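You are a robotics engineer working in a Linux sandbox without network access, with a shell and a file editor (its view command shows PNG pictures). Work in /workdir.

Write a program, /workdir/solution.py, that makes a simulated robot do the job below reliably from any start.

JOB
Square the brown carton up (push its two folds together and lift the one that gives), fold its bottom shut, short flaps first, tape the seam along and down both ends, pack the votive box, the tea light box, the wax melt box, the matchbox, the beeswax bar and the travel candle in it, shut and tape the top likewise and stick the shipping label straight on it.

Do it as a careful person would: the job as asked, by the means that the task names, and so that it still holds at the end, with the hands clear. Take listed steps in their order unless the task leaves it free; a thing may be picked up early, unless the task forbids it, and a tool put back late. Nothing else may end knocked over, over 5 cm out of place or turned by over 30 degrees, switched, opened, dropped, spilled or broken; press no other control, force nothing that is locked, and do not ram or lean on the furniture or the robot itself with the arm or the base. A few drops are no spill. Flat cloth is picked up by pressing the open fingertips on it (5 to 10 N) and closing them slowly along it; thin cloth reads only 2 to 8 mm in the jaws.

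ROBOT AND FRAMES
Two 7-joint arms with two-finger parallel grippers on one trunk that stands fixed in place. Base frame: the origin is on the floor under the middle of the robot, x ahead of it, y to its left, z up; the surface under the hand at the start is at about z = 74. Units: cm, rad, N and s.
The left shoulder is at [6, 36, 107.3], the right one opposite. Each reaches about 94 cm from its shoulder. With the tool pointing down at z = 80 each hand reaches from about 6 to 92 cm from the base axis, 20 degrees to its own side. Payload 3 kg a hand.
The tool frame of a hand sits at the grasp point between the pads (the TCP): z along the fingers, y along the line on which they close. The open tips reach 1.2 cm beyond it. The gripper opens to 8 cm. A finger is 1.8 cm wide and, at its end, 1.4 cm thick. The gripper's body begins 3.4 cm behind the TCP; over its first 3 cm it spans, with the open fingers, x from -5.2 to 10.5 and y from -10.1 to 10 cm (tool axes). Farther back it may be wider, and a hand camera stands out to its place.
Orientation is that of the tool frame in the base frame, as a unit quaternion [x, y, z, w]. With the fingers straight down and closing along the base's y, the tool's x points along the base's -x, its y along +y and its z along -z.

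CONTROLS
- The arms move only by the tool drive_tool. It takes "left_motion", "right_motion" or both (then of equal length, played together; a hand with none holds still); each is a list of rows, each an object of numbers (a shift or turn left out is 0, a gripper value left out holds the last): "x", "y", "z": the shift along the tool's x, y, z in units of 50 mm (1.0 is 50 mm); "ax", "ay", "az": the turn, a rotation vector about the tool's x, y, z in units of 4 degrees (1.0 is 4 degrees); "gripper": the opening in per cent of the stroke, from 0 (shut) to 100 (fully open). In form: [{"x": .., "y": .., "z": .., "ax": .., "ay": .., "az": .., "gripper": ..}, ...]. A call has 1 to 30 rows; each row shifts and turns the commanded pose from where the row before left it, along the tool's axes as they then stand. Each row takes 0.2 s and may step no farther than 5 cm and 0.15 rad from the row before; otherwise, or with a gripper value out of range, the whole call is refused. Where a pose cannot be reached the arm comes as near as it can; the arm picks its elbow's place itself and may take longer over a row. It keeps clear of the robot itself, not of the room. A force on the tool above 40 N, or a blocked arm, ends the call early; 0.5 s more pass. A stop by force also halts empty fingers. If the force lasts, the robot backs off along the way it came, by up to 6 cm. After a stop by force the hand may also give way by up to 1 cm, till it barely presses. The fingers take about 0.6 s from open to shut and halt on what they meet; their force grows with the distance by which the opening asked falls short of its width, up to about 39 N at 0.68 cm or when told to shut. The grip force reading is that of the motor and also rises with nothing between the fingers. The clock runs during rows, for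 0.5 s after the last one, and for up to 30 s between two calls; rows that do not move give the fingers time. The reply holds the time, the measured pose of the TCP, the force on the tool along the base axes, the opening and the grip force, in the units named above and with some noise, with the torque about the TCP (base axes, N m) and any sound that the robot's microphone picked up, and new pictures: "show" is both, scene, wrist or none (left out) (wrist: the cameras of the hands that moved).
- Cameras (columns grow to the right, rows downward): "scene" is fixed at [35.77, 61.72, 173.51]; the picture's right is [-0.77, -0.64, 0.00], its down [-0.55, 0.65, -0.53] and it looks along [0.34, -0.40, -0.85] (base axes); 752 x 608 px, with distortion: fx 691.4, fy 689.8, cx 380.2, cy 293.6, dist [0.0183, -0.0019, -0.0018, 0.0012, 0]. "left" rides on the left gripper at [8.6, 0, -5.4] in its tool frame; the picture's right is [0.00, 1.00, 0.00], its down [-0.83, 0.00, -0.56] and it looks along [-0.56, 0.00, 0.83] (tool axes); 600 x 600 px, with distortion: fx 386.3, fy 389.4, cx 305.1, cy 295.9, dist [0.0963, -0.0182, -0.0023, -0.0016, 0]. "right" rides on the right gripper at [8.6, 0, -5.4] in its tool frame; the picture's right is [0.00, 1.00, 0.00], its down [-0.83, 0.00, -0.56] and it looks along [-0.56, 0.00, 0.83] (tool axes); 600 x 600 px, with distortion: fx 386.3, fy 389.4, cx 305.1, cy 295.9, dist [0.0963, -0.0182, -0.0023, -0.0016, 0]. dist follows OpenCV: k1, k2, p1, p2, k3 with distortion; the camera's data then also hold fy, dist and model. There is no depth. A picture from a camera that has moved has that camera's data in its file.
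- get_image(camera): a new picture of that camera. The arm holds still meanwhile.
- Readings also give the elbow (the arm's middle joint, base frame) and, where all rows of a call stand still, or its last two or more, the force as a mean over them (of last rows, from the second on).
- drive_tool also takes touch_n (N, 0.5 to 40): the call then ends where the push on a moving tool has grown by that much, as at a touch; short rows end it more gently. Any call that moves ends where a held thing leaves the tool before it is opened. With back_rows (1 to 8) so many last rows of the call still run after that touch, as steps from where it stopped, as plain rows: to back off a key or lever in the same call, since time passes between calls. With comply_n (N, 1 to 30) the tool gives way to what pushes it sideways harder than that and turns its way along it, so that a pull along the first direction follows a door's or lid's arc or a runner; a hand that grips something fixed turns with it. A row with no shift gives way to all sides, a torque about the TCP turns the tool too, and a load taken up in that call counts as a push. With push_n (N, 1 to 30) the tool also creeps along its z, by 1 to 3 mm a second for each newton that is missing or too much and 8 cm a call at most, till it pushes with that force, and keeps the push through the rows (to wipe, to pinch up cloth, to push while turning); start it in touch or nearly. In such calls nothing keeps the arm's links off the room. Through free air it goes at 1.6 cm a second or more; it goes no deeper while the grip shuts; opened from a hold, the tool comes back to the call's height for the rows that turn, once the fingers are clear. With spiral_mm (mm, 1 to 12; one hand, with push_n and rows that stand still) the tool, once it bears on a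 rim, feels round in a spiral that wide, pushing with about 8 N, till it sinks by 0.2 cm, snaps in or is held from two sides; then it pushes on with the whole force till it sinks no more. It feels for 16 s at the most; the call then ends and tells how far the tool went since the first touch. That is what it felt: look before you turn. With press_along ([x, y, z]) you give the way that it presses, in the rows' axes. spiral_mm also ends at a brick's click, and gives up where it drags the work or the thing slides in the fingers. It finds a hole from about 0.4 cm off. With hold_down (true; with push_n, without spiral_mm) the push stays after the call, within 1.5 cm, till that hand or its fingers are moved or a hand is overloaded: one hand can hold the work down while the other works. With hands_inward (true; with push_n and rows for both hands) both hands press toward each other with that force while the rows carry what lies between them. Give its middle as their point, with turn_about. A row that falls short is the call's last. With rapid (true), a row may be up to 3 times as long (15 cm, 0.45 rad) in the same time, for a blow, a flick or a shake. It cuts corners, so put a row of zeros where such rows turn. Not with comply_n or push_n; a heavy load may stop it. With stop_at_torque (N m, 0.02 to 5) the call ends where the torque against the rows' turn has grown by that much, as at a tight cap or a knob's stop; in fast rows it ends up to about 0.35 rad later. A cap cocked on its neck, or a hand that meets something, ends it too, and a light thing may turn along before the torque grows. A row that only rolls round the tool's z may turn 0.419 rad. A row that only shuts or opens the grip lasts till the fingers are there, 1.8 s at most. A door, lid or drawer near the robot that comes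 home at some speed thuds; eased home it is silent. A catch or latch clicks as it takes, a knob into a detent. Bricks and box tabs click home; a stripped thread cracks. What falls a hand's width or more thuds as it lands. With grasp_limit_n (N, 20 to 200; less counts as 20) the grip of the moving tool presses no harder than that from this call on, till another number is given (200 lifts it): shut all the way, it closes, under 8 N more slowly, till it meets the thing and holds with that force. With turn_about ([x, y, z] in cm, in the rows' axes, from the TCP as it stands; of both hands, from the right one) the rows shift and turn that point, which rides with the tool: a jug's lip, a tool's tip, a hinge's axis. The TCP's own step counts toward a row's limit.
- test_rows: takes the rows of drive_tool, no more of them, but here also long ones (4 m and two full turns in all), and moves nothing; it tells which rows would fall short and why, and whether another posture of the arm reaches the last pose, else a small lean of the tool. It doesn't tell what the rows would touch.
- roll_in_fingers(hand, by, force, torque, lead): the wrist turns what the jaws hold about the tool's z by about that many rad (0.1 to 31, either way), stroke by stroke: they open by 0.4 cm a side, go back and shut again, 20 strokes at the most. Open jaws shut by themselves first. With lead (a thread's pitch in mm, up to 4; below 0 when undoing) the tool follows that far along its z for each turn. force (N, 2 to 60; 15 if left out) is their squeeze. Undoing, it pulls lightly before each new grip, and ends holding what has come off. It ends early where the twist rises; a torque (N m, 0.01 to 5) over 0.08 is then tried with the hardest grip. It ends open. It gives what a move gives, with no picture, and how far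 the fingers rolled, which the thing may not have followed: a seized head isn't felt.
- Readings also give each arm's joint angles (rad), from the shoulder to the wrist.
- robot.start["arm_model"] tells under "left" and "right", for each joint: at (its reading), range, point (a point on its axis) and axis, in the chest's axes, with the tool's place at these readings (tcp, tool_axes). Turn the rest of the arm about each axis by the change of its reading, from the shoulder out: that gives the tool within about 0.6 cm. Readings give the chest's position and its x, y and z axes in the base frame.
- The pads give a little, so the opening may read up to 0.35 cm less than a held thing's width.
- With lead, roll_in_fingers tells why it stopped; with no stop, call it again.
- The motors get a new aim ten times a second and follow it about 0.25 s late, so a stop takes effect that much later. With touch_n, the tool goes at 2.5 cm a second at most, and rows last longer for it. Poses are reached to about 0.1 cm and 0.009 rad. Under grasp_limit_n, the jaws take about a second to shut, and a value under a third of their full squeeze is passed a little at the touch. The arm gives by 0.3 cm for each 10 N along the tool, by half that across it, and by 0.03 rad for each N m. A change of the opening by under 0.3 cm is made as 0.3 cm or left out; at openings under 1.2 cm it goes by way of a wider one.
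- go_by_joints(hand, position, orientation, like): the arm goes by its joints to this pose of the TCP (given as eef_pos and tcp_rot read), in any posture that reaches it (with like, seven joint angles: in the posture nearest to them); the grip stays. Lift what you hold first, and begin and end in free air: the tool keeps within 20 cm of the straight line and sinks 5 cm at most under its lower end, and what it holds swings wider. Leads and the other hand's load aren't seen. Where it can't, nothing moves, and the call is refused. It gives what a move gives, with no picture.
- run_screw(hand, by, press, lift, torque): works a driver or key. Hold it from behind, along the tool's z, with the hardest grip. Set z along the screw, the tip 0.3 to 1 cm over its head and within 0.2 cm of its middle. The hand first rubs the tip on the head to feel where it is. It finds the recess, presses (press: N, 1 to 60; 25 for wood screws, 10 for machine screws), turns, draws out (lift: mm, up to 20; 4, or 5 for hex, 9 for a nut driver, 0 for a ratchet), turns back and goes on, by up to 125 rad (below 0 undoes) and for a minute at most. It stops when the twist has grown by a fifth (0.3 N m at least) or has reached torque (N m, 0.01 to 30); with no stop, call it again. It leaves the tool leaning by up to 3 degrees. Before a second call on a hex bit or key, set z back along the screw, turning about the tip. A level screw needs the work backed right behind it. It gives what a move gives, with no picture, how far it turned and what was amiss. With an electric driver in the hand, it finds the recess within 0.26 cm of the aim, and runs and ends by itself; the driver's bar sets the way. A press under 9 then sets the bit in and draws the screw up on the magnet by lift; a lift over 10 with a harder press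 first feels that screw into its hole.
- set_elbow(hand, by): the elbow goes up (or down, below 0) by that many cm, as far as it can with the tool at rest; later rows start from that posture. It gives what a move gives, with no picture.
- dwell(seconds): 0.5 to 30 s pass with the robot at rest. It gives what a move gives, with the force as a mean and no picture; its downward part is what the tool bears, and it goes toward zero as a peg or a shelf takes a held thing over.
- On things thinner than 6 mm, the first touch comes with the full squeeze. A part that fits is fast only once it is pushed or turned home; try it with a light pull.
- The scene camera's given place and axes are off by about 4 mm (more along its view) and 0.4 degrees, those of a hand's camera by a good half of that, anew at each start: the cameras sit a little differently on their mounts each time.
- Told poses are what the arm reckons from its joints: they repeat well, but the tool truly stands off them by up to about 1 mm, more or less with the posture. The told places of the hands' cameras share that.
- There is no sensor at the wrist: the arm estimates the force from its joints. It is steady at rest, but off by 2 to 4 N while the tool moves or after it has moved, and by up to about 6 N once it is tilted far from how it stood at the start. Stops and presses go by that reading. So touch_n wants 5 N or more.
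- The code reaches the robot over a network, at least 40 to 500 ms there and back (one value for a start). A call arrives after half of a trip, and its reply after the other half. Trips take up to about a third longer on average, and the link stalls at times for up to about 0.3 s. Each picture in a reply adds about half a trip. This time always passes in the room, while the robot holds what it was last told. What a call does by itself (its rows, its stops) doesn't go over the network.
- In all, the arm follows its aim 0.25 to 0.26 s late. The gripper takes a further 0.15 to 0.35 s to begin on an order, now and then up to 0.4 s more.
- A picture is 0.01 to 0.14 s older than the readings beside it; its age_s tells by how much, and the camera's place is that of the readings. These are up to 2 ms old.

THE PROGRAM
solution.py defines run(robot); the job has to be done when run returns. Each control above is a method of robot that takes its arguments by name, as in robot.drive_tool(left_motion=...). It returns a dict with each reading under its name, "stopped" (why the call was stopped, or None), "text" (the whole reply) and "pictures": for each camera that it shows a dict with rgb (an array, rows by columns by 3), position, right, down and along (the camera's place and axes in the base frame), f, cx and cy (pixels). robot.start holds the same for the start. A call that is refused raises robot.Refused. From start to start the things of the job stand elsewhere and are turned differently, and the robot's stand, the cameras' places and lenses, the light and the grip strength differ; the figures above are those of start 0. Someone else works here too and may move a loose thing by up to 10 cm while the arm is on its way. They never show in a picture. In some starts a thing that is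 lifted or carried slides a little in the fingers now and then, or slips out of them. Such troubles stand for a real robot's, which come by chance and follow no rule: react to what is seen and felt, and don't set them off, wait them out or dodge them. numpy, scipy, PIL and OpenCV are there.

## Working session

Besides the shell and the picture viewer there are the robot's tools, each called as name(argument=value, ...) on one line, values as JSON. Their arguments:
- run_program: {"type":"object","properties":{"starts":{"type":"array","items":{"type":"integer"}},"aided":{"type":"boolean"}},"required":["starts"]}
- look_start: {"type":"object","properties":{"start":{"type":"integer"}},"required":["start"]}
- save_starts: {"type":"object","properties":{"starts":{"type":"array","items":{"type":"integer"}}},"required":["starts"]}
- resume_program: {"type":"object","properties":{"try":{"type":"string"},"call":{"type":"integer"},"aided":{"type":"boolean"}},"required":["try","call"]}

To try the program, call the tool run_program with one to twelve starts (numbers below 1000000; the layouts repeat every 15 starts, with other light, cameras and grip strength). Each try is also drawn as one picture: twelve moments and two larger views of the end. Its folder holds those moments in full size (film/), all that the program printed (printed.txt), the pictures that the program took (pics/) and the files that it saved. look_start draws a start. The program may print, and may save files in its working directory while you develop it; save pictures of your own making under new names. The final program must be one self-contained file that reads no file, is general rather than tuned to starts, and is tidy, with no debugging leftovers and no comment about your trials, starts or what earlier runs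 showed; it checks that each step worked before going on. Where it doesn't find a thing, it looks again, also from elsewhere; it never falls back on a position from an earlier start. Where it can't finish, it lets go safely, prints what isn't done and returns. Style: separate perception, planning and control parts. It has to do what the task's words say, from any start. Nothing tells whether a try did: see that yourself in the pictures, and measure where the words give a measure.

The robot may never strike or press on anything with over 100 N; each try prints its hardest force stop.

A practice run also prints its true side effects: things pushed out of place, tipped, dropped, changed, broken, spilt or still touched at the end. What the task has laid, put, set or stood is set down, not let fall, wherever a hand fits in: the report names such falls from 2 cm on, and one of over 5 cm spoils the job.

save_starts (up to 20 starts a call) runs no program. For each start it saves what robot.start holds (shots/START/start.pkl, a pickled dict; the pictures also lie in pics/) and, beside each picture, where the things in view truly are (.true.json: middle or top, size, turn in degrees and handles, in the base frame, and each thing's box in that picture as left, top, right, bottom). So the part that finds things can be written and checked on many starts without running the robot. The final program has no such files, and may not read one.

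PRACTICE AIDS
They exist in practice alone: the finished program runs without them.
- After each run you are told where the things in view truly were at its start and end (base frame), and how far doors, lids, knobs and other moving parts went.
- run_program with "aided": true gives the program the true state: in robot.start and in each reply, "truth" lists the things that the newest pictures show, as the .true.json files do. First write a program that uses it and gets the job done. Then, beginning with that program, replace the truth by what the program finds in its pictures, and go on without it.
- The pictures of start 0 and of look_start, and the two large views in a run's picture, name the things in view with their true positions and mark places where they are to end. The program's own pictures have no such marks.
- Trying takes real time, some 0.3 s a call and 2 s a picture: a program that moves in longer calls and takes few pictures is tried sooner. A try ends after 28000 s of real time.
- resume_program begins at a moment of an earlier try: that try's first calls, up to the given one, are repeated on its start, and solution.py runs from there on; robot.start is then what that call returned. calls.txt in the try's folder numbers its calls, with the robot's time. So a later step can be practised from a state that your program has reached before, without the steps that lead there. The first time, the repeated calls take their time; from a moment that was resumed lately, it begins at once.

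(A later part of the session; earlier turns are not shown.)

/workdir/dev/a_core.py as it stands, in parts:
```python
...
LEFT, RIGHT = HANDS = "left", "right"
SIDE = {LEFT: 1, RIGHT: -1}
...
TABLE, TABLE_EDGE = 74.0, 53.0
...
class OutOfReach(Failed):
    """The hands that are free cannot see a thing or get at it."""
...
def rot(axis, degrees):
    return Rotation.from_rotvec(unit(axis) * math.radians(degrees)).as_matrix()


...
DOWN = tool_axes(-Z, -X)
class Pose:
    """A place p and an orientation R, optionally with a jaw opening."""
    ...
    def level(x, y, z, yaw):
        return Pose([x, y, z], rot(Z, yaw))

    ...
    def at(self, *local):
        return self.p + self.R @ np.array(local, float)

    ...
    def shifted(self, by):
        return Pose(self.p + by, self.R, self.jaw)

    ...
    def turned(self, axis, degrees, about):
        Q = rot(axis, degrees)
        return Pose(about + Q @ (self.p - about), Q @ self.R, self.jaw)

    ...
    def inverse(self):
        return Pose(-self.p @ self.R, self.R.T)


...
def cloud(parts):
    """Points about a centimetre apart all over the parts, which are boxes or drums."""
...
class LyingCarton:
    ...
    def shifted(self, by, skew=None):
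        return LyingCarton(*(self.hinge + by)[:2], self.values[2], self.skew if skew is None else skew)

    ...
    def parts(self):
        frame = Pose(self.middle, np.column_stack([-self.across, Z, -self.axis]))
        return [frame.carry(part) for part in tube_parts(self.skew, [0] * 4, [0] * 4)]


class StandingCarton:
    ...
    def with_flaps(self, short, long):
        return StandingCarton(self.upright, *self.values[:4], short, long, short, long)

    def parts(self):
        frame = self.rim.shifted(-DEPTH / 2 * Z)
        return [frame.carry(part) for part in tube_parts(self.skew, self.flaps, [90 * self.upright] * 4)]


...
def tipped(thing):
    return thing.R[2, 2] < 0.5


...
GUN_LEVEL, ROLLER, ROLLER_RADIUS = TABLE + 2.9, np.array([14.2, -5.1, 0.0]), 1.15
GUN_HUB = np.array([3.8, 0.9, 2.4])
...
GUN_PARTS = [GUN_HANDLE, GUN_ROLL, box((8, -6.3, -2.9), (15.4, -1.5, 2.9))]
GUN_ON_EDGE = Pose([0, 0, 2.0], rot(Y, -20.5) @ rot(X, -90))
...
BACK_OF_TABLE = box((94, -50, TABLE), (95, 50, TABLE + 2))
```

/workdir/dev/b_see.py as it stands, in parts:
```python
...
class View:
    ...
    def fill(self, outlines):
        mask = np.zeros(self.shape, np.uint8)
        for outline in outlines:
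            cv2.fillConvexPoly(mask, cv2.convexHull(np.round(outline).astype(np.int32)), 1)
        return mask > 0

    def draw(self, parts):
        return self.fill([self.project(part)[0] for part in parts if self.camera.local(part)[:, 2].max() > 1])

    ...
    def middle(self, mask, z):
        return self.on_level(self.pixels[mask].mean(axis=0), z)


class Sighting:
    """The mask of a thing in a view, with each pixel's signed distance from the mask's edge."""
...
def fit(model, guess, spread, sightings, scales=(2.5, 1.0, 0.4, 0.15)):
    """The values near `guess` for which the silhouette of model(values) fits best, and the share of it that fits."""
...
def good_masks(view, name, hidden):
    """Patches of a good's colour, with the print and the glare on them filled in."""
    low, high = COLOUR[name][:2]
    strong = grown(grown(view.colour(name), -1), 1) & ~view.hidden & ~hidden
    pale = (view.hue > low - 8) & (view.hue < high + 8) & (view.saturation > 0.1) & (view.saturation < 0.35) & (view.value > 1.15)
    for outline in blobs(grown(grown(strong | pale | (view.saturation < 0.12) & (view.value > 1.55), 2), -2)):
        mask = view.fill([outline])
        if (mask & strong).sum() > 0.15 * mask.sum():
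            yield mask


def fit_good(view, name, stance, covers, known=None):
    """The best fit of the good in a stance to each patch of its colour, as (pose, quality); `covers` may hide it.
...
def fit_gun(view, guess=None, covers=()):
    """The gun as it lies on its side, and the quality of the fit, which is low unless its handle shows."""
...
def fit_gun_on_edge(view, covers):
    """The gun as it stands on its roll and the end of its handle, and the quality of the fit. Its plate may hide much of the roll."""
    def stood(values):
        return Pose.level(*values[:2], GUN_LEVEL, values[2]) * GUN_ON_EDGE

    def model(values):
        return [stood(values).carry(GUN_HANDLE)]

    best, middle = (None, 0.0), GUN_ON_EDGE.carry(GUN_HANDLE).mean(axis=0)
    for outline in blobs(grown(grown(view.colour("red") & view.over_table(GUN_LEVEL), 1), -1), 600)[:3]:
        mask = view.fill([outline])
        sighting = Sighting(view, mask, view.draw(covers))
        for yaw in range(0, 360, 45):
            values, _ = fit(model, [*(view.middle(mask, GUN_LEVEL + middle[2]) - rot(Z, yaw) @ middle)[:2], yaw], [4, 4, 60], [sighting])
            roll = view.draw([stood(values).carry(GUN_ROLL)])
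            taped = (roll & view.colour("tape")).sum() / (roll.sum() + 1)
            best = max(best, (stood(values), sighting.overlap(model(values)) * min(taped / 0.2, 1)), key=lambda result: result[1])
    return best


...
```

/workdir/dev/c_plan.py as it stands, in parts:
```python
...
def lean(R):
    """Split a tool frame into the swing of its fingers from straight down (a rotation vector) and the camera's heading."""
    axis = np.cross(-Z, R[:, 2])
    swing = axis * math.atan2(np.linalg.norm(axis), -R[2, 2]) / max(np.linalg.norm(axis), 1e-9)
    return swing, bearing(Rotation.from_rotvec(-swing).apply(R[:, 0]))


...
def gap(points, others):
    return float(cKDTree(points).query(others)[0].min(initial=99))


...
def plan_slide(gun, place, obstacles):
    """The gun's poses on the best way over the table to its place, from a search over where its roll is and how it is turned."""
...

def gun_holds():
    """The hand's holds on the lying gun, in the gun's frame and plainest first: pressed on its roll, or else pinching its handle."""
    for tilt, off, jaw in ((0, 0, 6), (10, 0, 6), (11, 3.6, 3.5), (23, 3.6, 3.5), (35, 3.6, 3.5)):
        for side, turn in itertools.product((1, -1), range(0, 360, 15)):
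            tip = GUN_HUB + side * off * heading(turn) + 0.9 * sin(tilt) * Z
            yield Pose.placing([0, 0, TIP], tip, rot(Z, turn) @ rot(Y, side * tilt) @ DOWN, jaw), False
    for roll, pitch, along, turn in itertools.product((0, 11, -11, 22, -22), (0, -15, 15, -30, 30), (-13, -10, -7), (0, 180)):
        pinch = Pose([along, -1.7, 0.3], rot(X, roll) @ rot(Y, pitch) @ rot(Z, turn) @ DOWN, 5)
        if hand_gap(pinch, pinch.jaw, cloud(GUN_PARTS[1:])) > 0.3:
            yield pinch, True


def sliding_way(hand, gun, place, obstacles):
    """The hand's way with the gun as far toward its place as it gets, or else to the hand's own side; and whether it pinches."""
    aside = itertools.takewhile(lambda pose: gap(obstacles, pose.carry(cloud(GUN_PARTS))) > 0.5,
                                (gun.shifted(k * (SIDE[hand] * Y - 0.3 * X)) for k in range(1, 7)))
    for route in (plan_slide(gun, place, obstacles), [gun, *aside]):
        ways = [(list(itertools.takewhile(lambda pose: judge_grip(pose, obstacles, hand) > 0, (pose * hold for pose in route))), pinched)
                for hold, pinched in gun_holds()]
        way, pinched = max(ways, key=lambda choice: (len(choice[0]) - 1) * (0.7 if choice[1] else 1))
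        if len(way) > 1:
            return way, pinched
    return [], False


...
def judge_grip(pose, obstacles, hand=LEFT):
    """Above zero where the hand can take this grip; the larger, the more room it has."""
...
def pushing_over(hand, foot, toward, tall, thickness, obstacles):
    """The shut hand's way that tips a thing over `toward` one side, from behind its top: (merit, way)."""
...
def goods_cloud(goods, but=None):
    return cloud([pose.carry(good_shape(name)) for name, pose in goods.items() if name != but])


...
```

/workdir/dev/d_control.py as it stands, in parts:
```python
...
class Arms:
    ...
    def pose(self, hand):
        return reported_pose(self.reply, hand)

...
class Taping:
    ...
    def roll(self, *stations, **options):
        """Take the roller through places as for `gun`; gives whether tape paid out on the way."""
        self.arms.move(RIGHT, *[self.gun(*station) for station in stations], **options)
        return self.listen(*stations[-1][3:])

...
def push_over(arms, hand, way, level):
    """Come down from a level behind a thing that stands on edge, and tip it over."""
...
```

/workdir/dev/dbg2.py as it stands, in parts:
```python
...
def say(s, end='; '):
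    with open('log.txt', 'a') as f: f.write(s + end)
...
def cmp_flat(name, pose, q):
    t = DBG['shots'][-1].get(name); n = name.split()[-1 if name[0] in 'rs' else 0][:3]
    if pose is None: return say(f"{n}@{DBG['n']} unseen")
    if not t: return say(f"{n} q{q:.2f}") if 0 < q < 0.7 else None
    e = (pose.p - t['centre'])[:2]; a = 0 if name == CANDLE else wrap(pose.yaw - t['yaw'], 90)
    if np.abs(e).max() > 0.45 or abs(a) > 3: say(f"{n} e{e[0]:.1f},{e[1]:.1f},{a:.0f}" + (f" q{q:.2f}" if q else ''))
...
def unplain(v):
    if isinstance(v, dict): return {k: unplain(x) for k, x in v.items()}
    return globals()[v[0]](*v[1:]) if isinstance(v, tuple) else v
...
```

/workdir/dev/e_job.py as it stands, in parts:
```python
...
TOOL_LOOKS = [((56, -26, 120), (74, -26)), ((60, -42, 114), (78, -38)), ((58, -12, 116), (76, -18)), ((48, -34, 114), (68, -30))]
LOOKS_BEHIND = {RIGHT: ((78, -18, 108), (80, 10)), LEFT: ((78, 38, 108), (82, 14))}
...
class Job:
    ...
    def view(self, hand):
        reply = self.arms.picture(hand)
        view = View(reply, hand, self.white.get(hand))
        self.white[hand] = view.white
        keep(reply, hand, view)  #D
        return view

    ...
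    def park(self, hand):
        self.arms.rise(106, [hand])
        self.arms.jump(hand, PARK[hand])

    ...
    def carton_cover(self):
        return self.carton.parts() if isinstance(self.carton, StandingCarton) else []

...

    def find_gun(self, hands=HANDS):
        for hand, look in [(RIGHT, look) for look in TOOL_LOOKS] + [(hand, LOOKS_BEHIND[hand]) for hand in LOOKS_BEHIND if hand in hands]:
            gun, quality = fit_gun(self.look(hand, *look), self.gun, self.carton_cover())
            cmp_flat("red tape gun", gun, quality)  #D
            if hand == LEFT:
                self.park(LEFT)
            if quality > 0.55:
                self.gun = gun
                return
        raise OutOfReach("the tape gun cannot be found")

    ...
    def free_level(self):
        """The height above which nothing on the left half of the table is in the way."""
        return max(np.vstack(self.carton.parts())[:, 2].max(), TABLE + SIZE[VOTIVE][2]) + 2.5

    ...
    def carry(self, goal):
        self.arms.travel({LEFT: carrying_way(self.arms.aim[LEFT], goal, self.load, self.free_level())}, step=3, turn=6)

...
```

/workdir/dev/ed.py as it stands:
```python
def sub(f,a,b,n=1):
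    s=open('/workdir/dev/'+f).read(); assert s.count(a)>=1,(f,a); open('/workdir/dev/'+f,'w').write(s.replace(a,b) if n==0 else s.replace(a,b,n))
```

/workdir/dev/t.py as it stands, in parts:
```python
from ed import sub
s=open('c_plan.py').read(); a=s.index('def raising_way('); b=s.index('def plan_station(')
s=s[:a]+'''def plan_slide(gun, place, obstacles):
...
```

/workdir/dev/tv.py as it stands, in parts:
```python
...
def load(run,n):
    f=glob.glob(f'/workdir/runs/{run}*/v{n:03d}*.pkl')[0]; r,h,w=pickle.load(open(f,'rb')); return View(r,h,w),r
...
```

```bash
cd /workdir/dev; sed -n 301,600p e_job.py
```

```text
                raise Failed(f"the {name} has not got into the carton")
            self.doubts.append(f"the {name} does not show at its place in the carton")
        see_packed(self, name)  #D
        self.packed.append(name)

    def pack(self):
        self.persist(self.flare)
        self.park(RIGHT)
        for name in SLOTS:
            self.persist(self.pack_good, name, tries=6)

    # The carton -------------------------------------------------------------------------------------------------------

    def survey(self):
        self.find_gun()
        self.gun_place, self.feeder = self.gun, self.find_label().carry(FEEDER)
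        self.park(RIGHT)
        self.table_end = find_table_end(self.look(LEFT, *GOODS_LOOKS[0]))
        self.find_goods(SLOTS)
        self.table_end = max(self.table_end, *(good.p[1] + 3 for good in self.goods.values()))
        say(f"end {self.table_end:.1f}")  #D
        for eye, target in CARTON_LOOKS:
            view = self.look(LEFT, eye, target)
            guess = find_flat_carton(view)
            carton, quality = fit_lying_carton([view], guess, self.lookalikes(), flat=True) if guess else (None, 0.0)
            cmp_carton(carton, quality, [view]) if guess else None  #D
            if quality > 0.6:
                self.carton, self.station = carton, plan_station(self.gun, cloud(self.gun_parts()))
                return
        raise Failed("the carton cannot be found")

    def open_up(self):
        carton = self.find_carton_and_goods(self.carton)
        for _ in range(2):
            if carton.skew < 6 and plan_lane(carton, cloud(self.loose_parts()))[1] < 0.7:
                by = plan_drag(carton, cloud(self.loose_parts()))
                say(f"drag {by[:2]}")  #D
                drag_flat_carton(self.arms, carton, by)
                carton = self.find_carton_and_goods(carton.shifted(by))
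        if carton.skew < 25:
            lane = plan_lane(carton, cloud(self.loose_parts()))[2]
            fingers, by = fold_fingers(carton, lane), plan_opening_shift(carton, lane, cloud(self.loose_parts()))
            self.make_room([fingers[LEFT], *brace_way(carton.shifted(by, 35), lane)])
            self.arms.swing({hand: [pose.shifted(22 * Z), pose.shifted(12 * Z)] for hand, pose in fingers.items()})
            self.confirm_carton()
            lower_to_folds(self.arms, fingers, carton.across)
            self.put_back = lambda: release_folds(self.arms, carton.across)
            open_folds(self.arms, carton, fingers, by)
            self.put_back = None
            if self.find_carton_and_goods(carton.shifted(by, 38)).skew < 25:
                raise Failed("the carton did not open")

    def square(self):
        if self.carton.skew < 25:
            self.persist(self.open_up)
        elif self.find_carton_and_goods(self.carton).skew < 25:
            raise Failed("the carton has fallen flat")
        if self.carton.skew < 70:
            lane = plan_creasing_lane(self.carton, cloud(self.loose_parts()))
            self.make_room(brace_way(self.carton, lane))
            set_creases(self.arms, self.carton, lane, self.confirm_carton)
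            if self.find_carton(self.carton.shifted(0, 83)).skew < 70:
                raise Failed("the carton does not stay square")

    def stand(self):
        if isinstance(self.carton, LyingCarton):
            carton, self.station = self.find_carton_and_goods(self.carton), plan_station(self.gun, cloud(self.loose_parts()))
            self.park(LEFT)
            stand_up(self.arms, carton, self.station, self.confirm_carton)
            self.carton = StandingCarton(False, *self.station.p[:2], 0, carton.skew, 0, 0, 0, 0)
        self.find_carton(self.carton)

    def shut(self):
        """Shut the upper end, which the left hand then holds down."""
        carton = self.find_carton(self.carton)
        long = carton.flaps[[LEFT_FLAP, RIGHT_FLAP]]
        if min(long) > 72:
            return hold_seam(self.arms, carton.top)
        if max(long) < 20:
            fold_short_flaps(self.arms, carton, self.confirm_carton)
            carton = self.find_carton(carton.with_flaps(78, long.mean()))
            if min(carton.flaps[[FAR_FLAP, NEAR_FLAP]]) < 45:
                raise Failed("a short flap did not stay down")
        shut_long_flaps(self.arms, carton, self.confirm_carton)
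        carton = self.find_carton(carton.with_flaps(90, 90), HELD_LOOKS, [RIGHT])
        if min(carton.flaps[[LEFT_FLAP, RIGHT_FLAP]]) < 70:
            raise Failed("a long flap is not shut")

    def refit_gun(self, view):
        gun, quality = fit_gun(view, self.gun, self.carton_cover())
        cmp_flat("red tape gun", gun, quality)  #D
        if quality < 0.5 or gun.apart(self.gun) > 2.5:
            raise Failed("the tape gun is not where it was seen")
        self.gun = gun

    def slide_gun_home(self, obstacles, hands):
        """Slide the gun toward its place, as far as the right hand can or else the left."""
        for hand in hands[::-1]:
            x, y, _ = self.gun.p
            if hand == LEFT:
                self.park(RIGHT)
            if SIDE[hand] * (self.carton.rim.p[1] - y) < 14:
                eye = (min(x, 77), max(y + 22, 34) if hand == LEFT else min(y - 22, -18), 108)
                self.refit_gun(self.look(hand, eye, self.gun.p))
            way, pinched = sliding_way(hand, self.gun, self.gun_place, obstacles)
            say(f"stray {hand[0]} {self.gun.p[0]:.0f},{self.gun.p[1]:.0f},{self.gun.yaw:.0f} n{len(way)}{'p' * pinched}")  #D
            if way:
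                slide_gun(self.arms, hand, way, pinched)
                self.gun = way[-1] * way[0].inverse() * self.gun
                if hand == LEFT:
                    self.park(LEFT)
                return
        raise OutOfReach("the tape gun lies out of reach")

    def tidy_gun(self, leeway=4, hands=HANDS):
        """See to it that the gun lies at its place, or within `leeway` of it and ready to be taken."""
        busy = [] if LEFT in hands else [self.arms.pose(LEFT).carry(box(*corners)) for corners in hand_boxes(8)]
        obstacles = np.vstack([cloud([*self.carton.parts(), self.feeder, BACK_OF_TABLE, *busy]), goods_cloud(self.goods)])
        self.gun_astray = True
        for _ in range(7):
            self.find_gun(hands)
            off = self.gun.apart(self.gun_place)
            if off < 3 or off < leeway and judge_grip(gun_grasp(self.gun).opened(6), obstacles, RIGHT) > 0:
                self.gun_astray = False
                return
            self.slide_gun_home(obstacles, hands)
        raise Failed("the tape gun does not get back to its place")

    def pick_gun(self):
        self.tidy_gun(9, [RIGHT])
        grasp = gun_grasp(self.gun).opened(8)
        self.arms.swing({RIGHT: [grasp.shifted(28 * Z), grasp.shifted(13 * Z)]})
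        self.refit_gun(self.view(RIGHT))
        take_gun(self.arms, gun_grasp(self.gun).opened(6))
        self.gun_seat = fit_gun_seat(self.view(RIGHT), self.arms.pose(RIGHT))[0]
        self.gun_slid, self.put_back = np.zeros(4), self.put_gun_back

    def gun_slide(self):
        """How far the gun has slid and turned in the fingers since it was taken. Turned far, its handle covers the lens."""
        if self.arms.jaw(RIGHT) < 1.5:
            raise Failed("the gun has slipped out of the fingers")
        seat, quality = fit_gun_seat(self.view(RIGHT), self.arms.pose(RIGHT), self.gun_seat)
        self.gun_slid = seat - self.gun_seat if quality > 0.7 else np.r_[self.gun_slid[:3], -25]
        if abs(self.gun_slid[0]) > 0.5 or abs(self.gun_slid[3]) > 2: say(f"slide{self.gun_slid[0]:.1f},{self.gun_slid[3]:.0f}q{quality:.1f}")  #D
        return self.gun_slid

    def put_gun_back(self):
        return_gun(self.arms, self.gun_place, gun_grip(self.gun_slide()), self.carton.top)
        lay_gun_down(self.arms, gun_grasp(self.gun_place, gun_grip(self.gun_slide() * [1, 1, 1, 0])))
        self.gun, self.put_back = self.gun_place, None

    def start_tape(self):
        """Bring the gun to the far wall, held about as it was taken, and tape up that wall."""
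        if self.carton_disturbed:
            self.carton = self.find_carton(self.carton, HELD_LOOKS, [RIGHT]).with_flaps(90, 90)
        self.pick_gun()
        renew_hold(self.arms)
        self.carton_disturbed, taping = True, Taping(self.arms, self.carton.top)
        taping.approach()
        taping.allow_for(self.gun_slide())
        taping.up_far_wall()
        return taping

    def shut_and_tape(self):
        """Gives whether the strip is in one piece and runs down both ends."""
        if self.gun_astray:
            self.find_carton(self.carton)
            self.park(LEFT)
            self.tidy_gun(9)
        self.shut()
        whole = self.persist(self.start_tape, tries=5, hands=[RIGHT]).finish()
        try:
            self.put_gun_back()
        except Failed as why:
            print(f"Trying again: {why}")
            failed(self)  #D
            self.let_go([RIGHT])
        self.arms.shift(LEFT, 4 * Z, step=1)
        carton = self.find_carton(self.carton)
        if min(carton.flaps[[LEFT_FLAP, RIGHT_FLAP]]) < 72 or not seam_taped(self.carton_views, carton.top):
            raise Failed("the tape does not hold the flaps")
        self.arms.swing({LEFT: [beyond_far_wall(carton.top)]})
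        views = [*self.carton_views, self.view(LEFT)]
        self.park(LEFT)
        say(f"whole{whole:d} tails{[int(tail_taped(views, carton.top, end)) for end in (1, -1)]}")  #D
        return whole and all(tail_taped(views, carton.top, end) for end in (1, -1))

    def seal(self):
        for _ in range(3):
            if self.persist(self.shut_and_tape, tries=4):
                return
            print("The strip has torn on the way, or does not show on both end walls.")
        self.doubts.append(f"the tape on the {'top' if self.carton.upright else 'bottom'} may be torn or too short")

    def turn_upright(self):
        if not self.carton.upright:
            carton, self.station = self.find_carton_and_goods(self.carton), plan_station(self.gun, cloud(self.loose_parts()))
            turn_over(self.arms, carton, self.station, self.confirm_carton)
            self.carton = StandingCarton(True, *self.station.p[:2], 0, 90, 0, 0, 0, 0)
        carton = self.find_carton(self.carton)
        if seam_taped(self.carton_views, carton.top):
            self.carton = StandingCarton(False, *carton.values[:4], 90, 90, 90, 90)
            raise Failed("the carton still stands bottom up")

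    def flare(self):
        carton = self.find_carton(self.carton)
        flare_long_flaps(self.arms, carton, self.confirm_carton)
        if max(self.find_carton(carton.with_flaps(0, -58)).flaps[[LEFT_FLAP, RIGHT_FLAP]]) > -40:
            raise Failed("the long flaps do not stay out of the way")

    def pick_label(self, place):
        arms, label = self.arms, self.find_label()
        pinch = label_pinch(label)
        hover = pinch.shifted(17 * Z - 8 * label.R[:, 0])
        for posture in LABEL_POSTURES:
            arms.jump(RIGHT, hover, posture)
            if arms.reaches(RIGHT, [pinch.shifted(-5 * label.R[:, 0]), pinch, hover, laying_pose(place, 58), laying_pose(place, 14)]):
                break
        seen, quality = fit_label(self.view(RIGHT))
        cmp_flat("shipping label", seen, quality)  #D
        if quality < 0.6 or seen.apart(label) > 2.5:
            raise Failed("the label is not where it was seen")
        take_label(arms, between(label, seen, 0.5))

    def put_label_on(self):
        arms, top = self.arms, self.find_carton(self.carton).top
        place = top * LABEL_PLACE
        arms.swing({LEFT: [Pose(top.at(0, 14, 16), tool_axes(-Z, top.R[:, 1]), 8)]})
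        hold_left_flap(arms, top)
        self.pick_label(place)
        renew_hold(arms)
        self.view(RIGHT)  #D
        for lowest, shift in ((14, 0), (12, 0.6), (11.5, -0.3)):
            stick_label(arms, place.shifted(shift * top.R[:, 1]), lowest)
            stuck, quality = fit_label(self.view(RIGHT), place.p[2])
            if quality > 0.5 and stuck.apart(place) < 6:
                break
            print("Trying again: the label has stayed on the finger")
        else:
            raise Failed("the label does not come off the finger")
        smooth_label(arms, between(place, stuck, 0.5))
        arms.shift(LEFT, 4 * Z, step=1)
        self.park(LEFT)

    def check_label(self):
        place = self.find_carton(self.carton).top * LABEL_PLACE
        for eye in (place.at(-14, -8, 28), place.at(-6, -16, 28), place.at(-18, 2, 30)):
            stuck, quality = fit_label(self.look(RIGHT, eye, place.p), place.p[2])
            cmp_flat("shipping label", stuck, quality); say(f"label off {place.local(stuck.p).round(1)} {stuck.yaw - place.yaw:.1f}" if stuck else "")  #D
            if quality > 0.6 and stuck.apart(place) < 3:
                return
        raise Failed("the label does not lie straight on the carton")


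def run(robot):
    job = Job(robot)
    steps = [("find the things", job.survey, 2),
             ("lay the goods out", job.lay_out_goods, 2),
             ("square the carton up", job.square, 3),
             ("stand it bottom up", job.stand, 3),
             ("shut and tape the bottom", job.seal, 1),
             ("put the tape gun aside", job.tidy_gun, 3),
             ("turn the carton over", job.turn_upright, 3),
             ("pack the goods", job.pack, 1),
             ("shut and tape the top", job.seal, 1),
             ("stick the label on", job.put_label_on, 3),
             ("get the label straight", job.check_label, 1),
             ("put the tape gun back", job.tidy_gun, 3)]
    steps = restore(job, steps)  #D
    for done, (what, step, tries) in enumerate(steps):
        if stage(job, what): return  #D
        try:
            job.persist(step, tries=tries)
        except Failed as why:
            failed(job)  #D
            print(f"Stopped: {why}. Not done: {'; '.join(what for what, _, _ in steps[done:])}.")
            job.let_go()
            return
    job.park(RIGHT)
    print(f"The carton is shut and labelled, but {'; '.join(job.doubts)}." if job.doubts else "The carton is packed, taped and labelled.")
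```

```bash
cd /workdir/dev; mkdir -p ../bak/r110; cp [a-e]_*.py ../bak/r110/; cat > p_.py <<'EOF'
from ed import sub
sub("b_see.py", '''        mask = view.fill([outline])
        sighting = Sighting(view, mask, view.draw(covers))
        for yaw in range(0, 360, 45):
''', '''        mask = view.fill([outline])
        if np.linalg.norm(view.middle(mask, GUN_LEVEL) - view.camera.p) > 48:
            continue
        sighting = Sighting(view, mask, view.draw(covers))
        for yaw in range(0, 360, 45):
''')
sub("b_see.py", '''"""The gun as it stands on its roll and the end of its handle, and the quality of the fit. Its plate may hide much of the roll."""''',
 '''"""The gun as it stands nearby on its roll and its handle's end, and the quality of the fit. Its plate may hide much of the roll."""''')

sub("c_plan.py", '''def gun_holds():
    """The hand's holds on the lying gun, in the gun's frame and plainest first: pressed on its roll, or else pinching its handle."""
    for tilt, off, jaw in ((0, 0, 6), (10, 0, 6), (11, 3.6, 3.5), (23, 3.6, 3.5), (35, 3.6, 3.5)):
''', '''def gun_holds(on_edge):
    """The hand's holds on the gun, in the gun's frame and plainest first: pressed on its roll, or else pinching its handle."""
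    for tilt, off, jaw in () if on_edge else ((0, 0, 6), (10, 0, 6), (11, 3.6, 3.5), (23, 3.6, 3.5), (35, 3.6, 3.5)):
''')
sub("c_plan.py", '''        pinch = Pose([along, -1.7, 0.3], rot(X, roll) @ rot(Y, pitch) @ rot(Z, turn) @ DOWN, 5)
''', '''        over = rot(X, 90 * on_edge)
        pinch = Pose([along, -1.7, 0] + 0.3 * over[:, 2], over @ rot(X, roll) @ rot(Y, pitch) @ rot(Z, turn) @ DOWN, 5 + 2 * on_edge)
''')
sub("c_plan.py", '''def sliding_way(hand, gun, place, obstacles):
    """The hand's way with the gun as far toward its place as it gets, or else to the hand's own side; and whether it pinches."""
    aside = itertools.takewhile(lambda pose: gap(obstacles, pose.carry(cloud(GUN_PARTS))) > 0.5,
                                (gun.shifted(k * (SIDE[hand] * Y - 0.3 * X)) for k in range(1, 7)))
    for route in (plan_slide(gun, place, obstacles), [gun, *aside]):
        ways = [(list(itertools.takewhile(lambda pose: judge_grip(pose, obstacles, hand) > 0, (pose * hold for pose in route))), pinched)
                for hold, pinched in gun_holds()]
''', '''def room_to_fall(gun, obstacles):
    """How far the gun stays from the obstacles as it is tipped from its edge onto its side."""
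    axis, edge = np.cross(gun.R[:, 2], Z), np.r_[gun.at(0, 0, -2.9)[:2], TABLE]
    return gap(obstacles, np.vstack([gun.turned(axis, angle, edge).carry(cloud(GUN_PARTS)) for angle in (30, 60, 90)]))


def tipping_way(hand, gun, obstacles):
    """The hand's way that tips the gun from its edge onto its side, if there is room for both."""
    merit, way = pushing_over(hand, np.r_[gun.at(*GUN_HUB[:2], 0)[:2], TABLE], -gun.R[:, 2], 10.6, 5.3, obstacles)
    return way if merit > -0.3 and room_to_fall(gun, obstacles) > 1 else []


def sliding_way(hand, gun, place, obstacles):
    """The hand's way with the gun as far toward its place as it gets, or else to the hand's own side; and whether it pinches.

    A gun on edge goes no farther than to where it can be tipped over.
    """
    if tipped(gun):
        home = [pose * GUN_ON_EDGE for pose in plan_slide(gun * GUN_ON_EDGE.inverse(), place, obstacles)]
        home = home[:4] + list(itertools.takewhile(lambda pose: room_to_fall(pose, obstacles) < 4, home[4:]))
    else:
        home = plan_slide(gun, place, obstacles)
    aside = itertools.takewhile(lambda pose: gap(obstacles, pose.carry(cloud(GUN_PARTS))) > 0.5,
                                (gun.shifted(k * (SIDE[hand] * Y - 0.3 * X)) for k in range(1, 7)))
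    for route in (home, [gun, *aside]):
        ways = [(list(itertools.takewhile(lambda pose: judge_grip(pose, obstacles, hand) > 0, (pose * hold for pose in route))), pinched)
                for hold, pinched in gun_holds(tipped(gun))]
''')

sub("e_job.py", '''    def find_gun(self, hands=HANDS):
        for hand, look in [(RIGHT, look) for look in TOOL_LOOKS] + [(hand, LOOKS_BEHIND[hand]) for hand in LOOKS_BEHIND if hand in hands]:
            gun, quality = fit_gun(self.look(hand, *look), self.gun, self.carton_cover())
''', '''    def find_gun(self, hands=HANDS):
        views = []
        for hand, look in [(RIGHT, look) for look in TOOL_LOOKS] + [(hand, LOOKS_BEHIND[hand]) for hand in LOOKS_BEHIND if hand in hands]:
            views.append(self.look(hand, *look))
            gun, quality = fit_gun(views[-1], self.gun, self.carton_cover())
''')
sub("e_job.py", '''                self.gun = gun
                return
        raise OutOfReach("the tape gun cannot be found")
''', '''                self.gun = gun
                return
        gun, quality = max((fit_gun_on_edge(view, self.carton_cover()) for view in views), key=lambda result: result[1])
        cmp_flat("red tape gun", gun, quality)  #D
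        if quality < 0.78:
            raise OutOfReach("the tape gun cannot be found")
        self.gun = gun
''')
sub("e_job.py", '''        gun, quality = fit_gun(view, self.gun, self.carton_cover())
        cmp_flat("red tape gun", gun, quality)  #D
        if quality < 0.5 or''', '''        gun, quality = fit_gun_on_edge(view, self.carton_cover()) if tipped(self.gun) else fit_gun(view, self.gun, self.carton_cover())
        cmp_flat("red tape gun", gun, quality)  #D
        if quality < 0.5 or''')
sub("e_job.py", '''        """Slide the gun toward its place, as far as the right hand can or else the left."""
''', '''        """Slide the gun toward its place, as far as the right hand can or else the left; or tip it over if it stands on edge."""
''')
sub("e_job.py", '''            way, pinched = sliding_way(hand, self.gun, self.gun_place, obstacles)
''', '''            way = tipped(self.gun) and tipping_way(hand, self.gun, obstacles)
            if way:
                say(f"tip {hand[0]}")  #D
                push_over(self.arms, hand, way, self.free_level() + 8)
                return self.park(hand)
            way, pinched = sliding_way(hand, self.gun, self.gun_place, obstacles)
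''')
EOF
./rp p_.py; cat build.py | head -60; ls ../runs | tail -20; grep -n "def restore" -A32 dbg2.py
```

```text
"""build.py [final] [key=value ...] -> /workdir/solution.py"""
import sys,re,os
os.chdir('/workdir/dev'); final='final' in sys.argv; out=[]
for f in ['a_core','b_see','c_plan']+([] if final else ['dbg2'])+['d_control','e_job']:
    L=[l for l in open(f+'.py').read().split('\n') if not (l.endswith('#D') and (final or l.startswith('from ')))]
    out.append('\n'.join(L).strip('\n'))
s='\n\n\n'.join(out)+'\n'
if not final: s+=''.join(f"DBG[{a.split('=')[0]!r}] = {a.split('=',1)[1]}\n" for a in sys.argv[1:])
open('/workdir/solution.py','w').write(s); compile(s,'solution','exec'); print(len(s.split('\n')),'lines')
103_start7
104_start0
105_start0
106_start0
106_start1
107_start0
108_start0
109_start100
109_start101
109_start102
109_start103
109_start104
109_start105
109_start106
109_start95
109_start96
109_start97
109_start98
109_start99
110_start96
65:def restore(job, steps):
66-    if not DBG['resume']: return steps
67-    folder, n = DBG['resume']; DBG['calls'] = n
68-    job.__dict__.update(unplain(pickle.load(open(f'/workdir/runs/{folder}/state{n}.pkl', 'rb'))))
69-    what = pickle.load(open(f'/workdir/runs/{folder}/what{n}.pkl', 'rb'))
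70-    return steps[[s[0] for s in steps].index(what):]
71-JR = np.degrees([[-2.86234, 2.86234], [-1.72788, 1.72788], [-2.86234, 2.86234], [0.10472, 3.03687], [-2.86234, 2.86234], [-0.57596, 3.12414], [-3.64774, 2.07694]])
72-def jlog(reply):
73-    if 'left_joint angles' not in reply: return
74-    names = [t.name for t in traceback.extract_stack()[:-2] if t.name not in ('follow','drive','move','shift','press','travel','swing','persist','run','<module>','call','roll','set_jaw','ease','pressed','raise_fold')]
75-    with open('joints.txt', 'a') as f:
76-        f.write(f"{DBG['calls']} {names[-1]} " + ' '.join(' '.join(f'{v:.0f}' for v in [*np.degrees(reply[h + '_joint angles']), np.linalg.norm(reply[h + '_force'])]) for h in HANDS) + '\n')
```

```bash
cd /workdir/dev; cat dbg2.py | sed -n 1,64p; cat x_drop3.py; ls ../runs/109_start106 ../runs/103_start3 | head -70; tail -c 1500 ../runs/109_start106/log.txt; echo; tail -c 900 ../runs/103_start3/log.txt
```

```text
import os, pickle, sys, traceback
from c_plan import *  #D
DBG = dict(calls=0, shots=[], truth={}, resume=None, until=None, line=[], n=0, abort=False)
def say(s, end='; '):
    with open('log.txt', 'a') as f: f.write(s + end)
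def count(control):
    DBG['calls'] += 1
    if DBG['calls'] > 1200: raise SystemExit
def where(): return '<'.join(f'{t.name}' for t in reversed(traceback.extract_stack()[-7:-2]) if t.name not in ('follow','drive','move','shift','press','travel','swing','persist','run','<module>'))
def note(arms, why):
    if 'changed by as much' not in str(why): say(f"!{DBG['calls']} {where()}: {str(why)[:130]}")
def rep(a, tag=''):
    say(tag + ' ' + ' '.join((f"{h[0].upper()}{a.pose(h).p.round(1).tolist()}" if not tag else '') + f"F{a.force(h).round().astype(int).tolist()}w{a.jaw(h):.1f}" for h in HANDS).replace(', ', ','))
def tlog(t, tag):
    a = t.arms; r = t.roller()
    if r[0] > 12.8 and not a.sounds or tag is None: return
    say(f"{r[0]:.1f},{r[2]:.1f}T{a.torque(RIGHT)@t.e2:.1f}F{a.force(RIGHT)[2]:.0f}" + (f"w{a.jaw(RIGHT):.1f}" if abs(a.jaw(RIGHT)-2.2) > 0.1 else '') + ''.join(s[0] for s in a.sounds), end=' ')
def keep(reply, hand, view):
    T = reply.get('truth') or []
    T = {t['name']: t for t in (T['things'] if isinstance(T, dict) else T)}
    DBG['shots'] = DBG['shots'][-1:] + [T]; DBG['n'] = DBG['calls']
    pickle.dump((dict(reply), hand, view.white), open(f"v{DBG['calls']:03d}{hand[0]}.pkl", 'wb'))
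def cmp_flat(name, pose, q):
    t = DBG['shots'][-1].get(name); n = name.split()[-1 if name[0] in 'rs' else 0][:3]
    if pose is None: return say(f"{n}@{DBG['n']} unseen")
    if not t: return say(f"{n} q{q:.2f}") if 0 < q < 0.7 else None
    e = (pose.p - t['centre'])[:2]; a = 0 if name == CANDLE else wrap(pose.yaw - t['yaw'], 90)
    if np.abs(e).max() > 0.45 or abs(a) > 3: say(f"{n} e{e[0]:.1f},{e[1]:.1f},{a:.0f}" + (f" q{q:.2f}" if q else ''))
def cmp_carton(c, q, views):
    T = {}
    for s in DBG['shots'][-len(views):]: T.update(s)
    o = f"C@{DBG['n']} q{q:.2f} " + ','.join(f'{v:.1f}' if i < 2 else f'{v:.0f}' for i, v in enumerate(c.values))
    try:
        t = T['brown carton']; w = [s['now'] for n, s in T.items() if n.endswith(('left wall', 'right wall'))]
        th = w[0] if w else 180 - T['brown carton back wall']['now']
        if isinstance(c, LyingCarton):
            e = c.hinge + 11 * c.across - t['centre']; o += f" e{e[0]:.1f},{e[1]:.1f},{wrap(c.values[2]-t['yaw']-90):.0f},{c.skew-th:.0f}"
        else:
            e1 = heading(wrap(t['yaw'], 180)); f = np.array(t['centre']); e2 = np.cross(Z, e1)
            n = np.sign((c.rim.p - f) @ e2); e = c.rim.p - (f + n * e2 * (0.2 + 8 * sin(th)) + heading(t['yaw']) * 8 * cos(th))
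            o += f" e{e[0]:.1f},{e[1]:.1f},{wrap(c.values[2]-t['yaw'],180):.0f} th{th:.0f} " 
        if np.abs(e[:2]).max() < 0.45 and q > 0.7: o = f"C{DBG['n']} " + (f"{c.values[0]:.0f},{c.values[1]:.0f},{c.values[2]:.0f} s{th:.0f}")
    except Exception: pass
    say(o)
def failed(job):
    e = sys.exc_info()[1]; say(f"\nFAILED@{DBG['calls']} {str(e)[:70]} " + ' '.join([f'{t.name}:{t.lineno}' for t in traceback.extract_tb(e.__traceback__)][1:-1])); rep(job.arms)
    if DBG['abort']: raise SystemExit
def see_packed(job, name):
    t = DBG['shots'][-1].get(name)
    if t and (abs(job.carton.floor.local(t['centre'])[0]) > 0.9 or t['tilt'] > 3 or abs(job.carton.floor.local(t['centre'])[1] - (-3.5 if name == TEA else SLOTS[name][0])) > 0.5): say(f"in {job.carton.floor.local(t['centre']).round(1).tolist()} y{wrap(t['yaw']-job.carton.floor.yaw-90,90):.0f} t{t['tilt']}".replace(', ', ','))
def stage(job, what):
    say(f"\n[{DBG['calls']}] {what.split()[0]}:", end=' ')
    pickle.dump({k: plain(v) for k, v in job.__dict__.items() if k not in ('arms', 'put_back', 'carton_views')}, open(f"state{DBG['calls']}.pkl", 'wb'))
    DBG.setdefault('stages', []).append(what); pickle.dump(what, open(f"what{DBG['calls']}.pkl", 'wb'))
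    return DBG['until'] is not None and DBG['until'] in what
def plain(v):
    if isinstance(v, dict): return {k: plain(x) for k, x in v.items()}
    if isinstance(v, Pose): return ('Pose', v.p, v.R)
    if isinstance(v, LyingCarton): return ('LyingCarton', *v.values)
    if isinstance(v, StandingCarton): return ('StandingCarton', v.upright, *v.values)
    return v
def unplain(v):
    if isinstance(v, dict): return {k: unplain(x) for k, x in v.items()}
    return globals()[v[0]](*v[1:]) if isinstance(v, tuple) else v
real_approach=Taping.approach
def run(robot):
    rng=np.random.default_rng(int(abs(robot.start['left_eef_pos'][0]*1000+robot.start['right_eef_pos'][1]*77)))
    job=Job(robot); left=[0]
    def approach(self):
        if left[0]<=0: return real_approach(self)
        left[0]-=1
        arms, start = self.arms, self.gun(*self.START)
        low = carried_low(Pose(start.p - 4 * self.e2, rot(self.e1, -40) @ start.R), self.grip, 1.0)
        leaning = Pose(start.p - 4 * self.e2 - 5 * Z, low.R)
        arms.move(RIGHT, *gun_turn(arms.aim[RIGHT], low.R, self.grip, 0.3), step=2.5, turn=5)
        rows=arms._fill({RIGHT:[beside(self.top, low), low, leaning, start]},3.5,7.5)[RIGHT]
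        k=int(rng.integers(max(len(rows)-12,1),len(rows)-3))
        say(f"\nDROP {k}/{len(rows)} {rows[k].p.round()}")
        arms.follow({RIGHT:rows[:k-2]+[p.opened(3.4) for p in rows[k-2:k+1]]},step=4.5,turn=8)
        arms.call('dwell',seconds=1.5); arms.move(RIGHT,arms.aim[RIGHT].backed(4)); arms.set_jaw(RIGHT,0)
        raise Stopped('forced drop')
    real_find=Job.find_gun; 
    def find_gun(self,hands=HANDS):
        try: real_find(self,hands)
        except Failed:
            T=[s.get('red tape gun') for s in DBG['shots']]; say('LOST '+str([(np.round(t['centre'],1),t['yaw']) for t in T if t][:1]))
            if LEFT in hands: raise SystemExit
            raise
    Job.find_gun=find_gun; Taping.approach=approach
    real_tidy=Job.tidy_gun; budget=[14]
    def tidy(self,*a):
        budget[0]-=1
        if budget[0]<0: raise SystemExit
        try: real_tidy(self,*a)
        except OutOfReach:
            if len(a)<2: raise SystemExit
            raise
    Job.tidy_gun=tidy
    try:
        for s in (job.survey,job.square,job.stand): job.persist(s)
        left[0]=2; stage(job,'shut and tape the bottom'); job.seal(); job.persist(job.tidy_gun); job.persist(job.turn_upright)
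        left[0]=2; stage(job,'shut and tape the top'); job.seal()
    except SystemExit: say('EXIT')
    except Failed as why: say('F '+str(why)[:60])
../runs/103_start3:
calls.txt
film
film.png
log.txt
pics
printed.txt
solution.py
state98.pkl
v002r.pkl
v004r.pkl
v008l.pkl
v010l.pkl
v012l.pkl
v014l.pkl
v016r.pkl
v023l.pkl
v025r.pkl
v027l.pkl
v028r.pkl
v045l.pkl
v049r.pkl
v051l.pkl
v052r.pkl
v070l.pkl
v074r.pkl
v076l.pkl
v078r.pkl
v082l.pkl
v083r.pkl
v093l.pkl
v098r.pkl
v100l.pkl
v102r.pkl
v104l.pkl
v105r.pkl
v112l.pkl
v115r.pkl
v118l.pkl
v119r.pkl
v137r.pkl
v139r.pkl
v141r.pkl
v145r.pkl
v156r.pkl
v158r.pkl
v160r.pkl
v162r.pkl
v164r.pkl
v166r.pkl
v171l.pkl
v173r.pkl
v176r.pkl
v178r.pkl
v180r.pkl
v182r.pkl
v184r.pkl
v186l.pkl
what98.pkl

../runs/109_start106:
calls.txt
film
film.png
joints.txt
log.txt
pics
printed.txt
solution.py
state0.pkl
8,-4 s87; C148 64,7,-7 s88; !158 approach<start_tape: stopped in row 9 (right hand): the held thing left the tool; the commanded pose is now the measured one; 
FAILED@158 stopped in row 9 (right hand): the held thing left the tool; the comma start_tape:2325 approach:1616 travel:1291;  L[60.7,7.7,93.9]F[-5,3,24]w7.9 R[80.5,0.7,101.8]F[2,2,1]w0.0; 
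FAILED@158 the gun has slipped out of the fingers put_gun_back:2314;  L[60.7,7.7,93.9]F[-5,3,24]w7.9 R[80.5,0.7,101.8]F[2,2,1]w0.0; C164 64,7,-7 s88; gun q0.00; gun q0.00; gun q0.02; gun q0.00; gun@174 unseen; 
FAILED@174 the tape gun cannot be found shut_and_tape:2337 persist:2029 start_tape:2322 pick_gun:2296 tidy_gun:2287;  L[60.7,7.7,93.9]F[-5,2,24]w7.9 R[78.7,-8.3,105.1]F[2,2,0]w8.0; C181 62,8,-7 s88; gun q0.00; gun@186 unseen; gun q0.00; gun@190 unseen; gun@192 unseen; gun@194 unseen; 
FAILED@196 the tape gun cannot be found shut_and_tape:2335 tidy_gun:2287;  L[44.0,46.0,110.0]F[1,0,-1]w7.9 R[78.7,-8.3,105.1]F[1,2,0]w8.0; C201 62,8,-8 s88; gun q0.00; gun q0.00; gun q0.00; gun@210 unseen; gun@212 unseen; gun@214 unseen; 
FAILED@216 the tape gun cannot be found shut_and_tape:2335 tidy_gun:2287;  L[44.0,46.0,110.0]F[1,-1,-1]w7.9 R[78.7,-8.3,105.1]F[2,1,-1]w8.0; C221 62,7,-8 s88; gun q0.00; gun@226 unseen; gun q0.00; gun q0.00; gun@232 unseen; gun@234 unseen; 
FAILED@236 the tape gun cannot be found persist:2036 seal:2356 persist:2036 shut_and_tape:2335 tidy_gun:2287;  L[44.0,46.1,110.0]F[0,0,0]w7.9 R[78.6,-8.3,105.1]F[0,1,0]w8.0; 
3.]; C25 73,0,9 s2; C49 73,-5,9 s43; sunk0.27; sunk0.76; slid-0.1,-0.1; C74 73,-8,9 s82; C78 73,-8,9 s82; ~C98 63,8,0 s81; 
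[98] shut: C102 63,8,0 s81; C115 63,8,-4 s87; C137 64,7,-7 s88; 
DROP 3/15 [80. -7. 93.]; 
FAILED@150 forced drop start_tape:2280;  L[61.0,7.8,93.8]F[-4,3,25]w7.9 R[79.1,-9.6,95.3]F[0,1,-1]w0.0; 
FAILED@150 the gun has slipped out of the fingers put_gun_back:2269;  L[61.0,7.8,93.8]F[-4,3,25]w7.9 R[79.1,-9.6,95.3]F[0,1,-1]w0.0; C156 64,7,-7 s88; gun q0.02; gun q0.04; gun q0.03; gun q0.04; gun q0.38; LOST []; 
FAILED@166 the tape gun cannot be found shut_and_tape:2292 persist:1988 start_tape:2277 pick_gun:2251 tidy:2431 tidy_gun:2242 find_gun:2421;  L[61.0,7.8,93.8]F[-4,4,25]w7.9 R[78.7,-8.3,105.1]F[0,2,0]w8.0; C173 62,8,-7 s89; gun q0.02; gun q0.06; gun q0.03; gun q0.04; gun e3.1,2.1,6 q0.35; gun e3.0,-21.8,-13 q0.02; LOST [(array([85.5, -4.1, 78.9]), -98.0)]; EXIT; 
```

```bash
cd /workdir/dev; for r in 109_start106 103_start2 103_start3 103_start5 103_start7 099_start3 099_start5 099_start9; do echo $r $(ls ../runs/$r | grep state | tr '\n' ' ') $(grep -o "FAILED@[0-9]* the tape gun can" ../runs/$r/log.txt | head -2 | tr '\n' ' '); done; sed -n 1,3p ../runs/103_start3/calls.txt; sed -n 165,172p ../runs/103_start3/calls.txt
cat > t_edge.py <<'EOF'
import pickle, time, glob, re
from e_job import *
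from dbg2 import unplain
for folder, (x, y, yaw) in {'109_start106': (89.7, 11.6, -109), '103_start2': (81.4, 14.4, -110), '103_start3': (85.5, -4.1, -98), '103_start5': (87.3, 5.8, -86)}.items():
    f = max(glob.glob(f'/workdir/runs/{folder}/state*.pkl'), key=lambda s: int(re.findall(r'state(\d+)', s)[0]))
    S = unplain(pickle.load(open(f, 'rb')))
    carton = S['carton'].with_flaps(78, 50)
    obstacles = np.vstack([cloud([*carton.parts(), S['feeder'], BACK_OF_TABLE]), goods_cloud(S['goods'])])
    gun = Pose.level(x, y, GUN_LEVEL, yaw) * GUN_ON_EDGE
    print(folder, f[-12:], 'place', S['gun_place'].p.round(), round(S['gun_place'].yaw), 'carton', np.round(carton.values[:3]))
    for it in range(4):
        done = False
        for hand in (RIGHT, LEFT):
            t = time.time(); way = tipping_way(hand, gun, obstacles)
            if way: print('  tip', hand, way[0].p.round(1), np.degrees(lean(way[0].R)[0]).round(), f'room {room_to_fall(gun, obstacles):.1f}'); done = True; break
            way, pinched = sliding_way(hand, gun, S['gun_place'], obstacles)
            if way:
                hold = gun.inverse() * way[0]; gun = way[-1] * way[0].inverse() * gun
                print('  tow', hand, len(way), way[0].p.round(1), np.degrees(lean(way[0].R)[0]).round(), '->', gun.p.round(1), round(gun.yaw), f'room {room_to_fall(gun, obstacles):.1f} t{time.time()-t:.1f}'); break
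        else: print('  stuck'); break
        if done: break
EOF
./rp t_edge.py
```

```text
109_start106 state0.pkl state108.pkl state13.pkl state84.pkl FAILED@174 the tape gun can FAILED@196 the tape gun can
103_start2 state96.pkl FAILED@167 the tape gun can
103_start3 state98.pkl FAILED@166 the tape gun can
103_start5 state95.pkl FAILED@163 the tape gun can
103_start7 state98.pkl FAILED@168 the tape gun can
099_start3
099_start5
099_start9
1 2.2 s go_by_joints
2 2.6 s get_image
3 5.0 s go_by_joints
165 353.8 s go_by_joints
166 354.2 s get_image
167 355.7 s drive_tool
168 357.4 s drive_tool
169 359.0 s drive_tool
170 362.2 s go_by_joints
171 362.6 s get_image
172 366.0 s go_by_joints
109_start106 state108.pkl place [ 74. -19.  77.] 11 carton [63.  8. -0.]
  stuck
103_start2 /state96.pkl place [ 74. -17.  77.] 15 carton [62.  9.  0.]
  tow left 5 [84.8 23.9 77.3] [-23.  -4.   0.] -> [83.1  8.2 78.9] -97 room 0.1 t6.7
  tow left 2 [84.7 21.  76.2] [-21.  -9.   0.] -> [83.1  6.7 78.9] -97 room 0.1 t6.0
  tow left 7 [84.7 19.5 76.2] [-21.  -9.   0.] -> [81.3 12.7 78.9] -97 room 0.1 t6.2
  tow left 5 [82.9 25.5 76.2] [-21.  -9.   0.] -> [83.1  6.7 78.9] -97 room 0.1 t7.0
103_start3 /state98.pkl place [ 81. -26.  77.] 11 carton [63.  8.  0.]
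  tip right [88.6 -8.8 84.8] [ 12. -34.   0.] room 2.6
103_start5 /state95.pkl place [ 74. -19.  77.] 11 carton [63.  8.  1.]
  stuck
```

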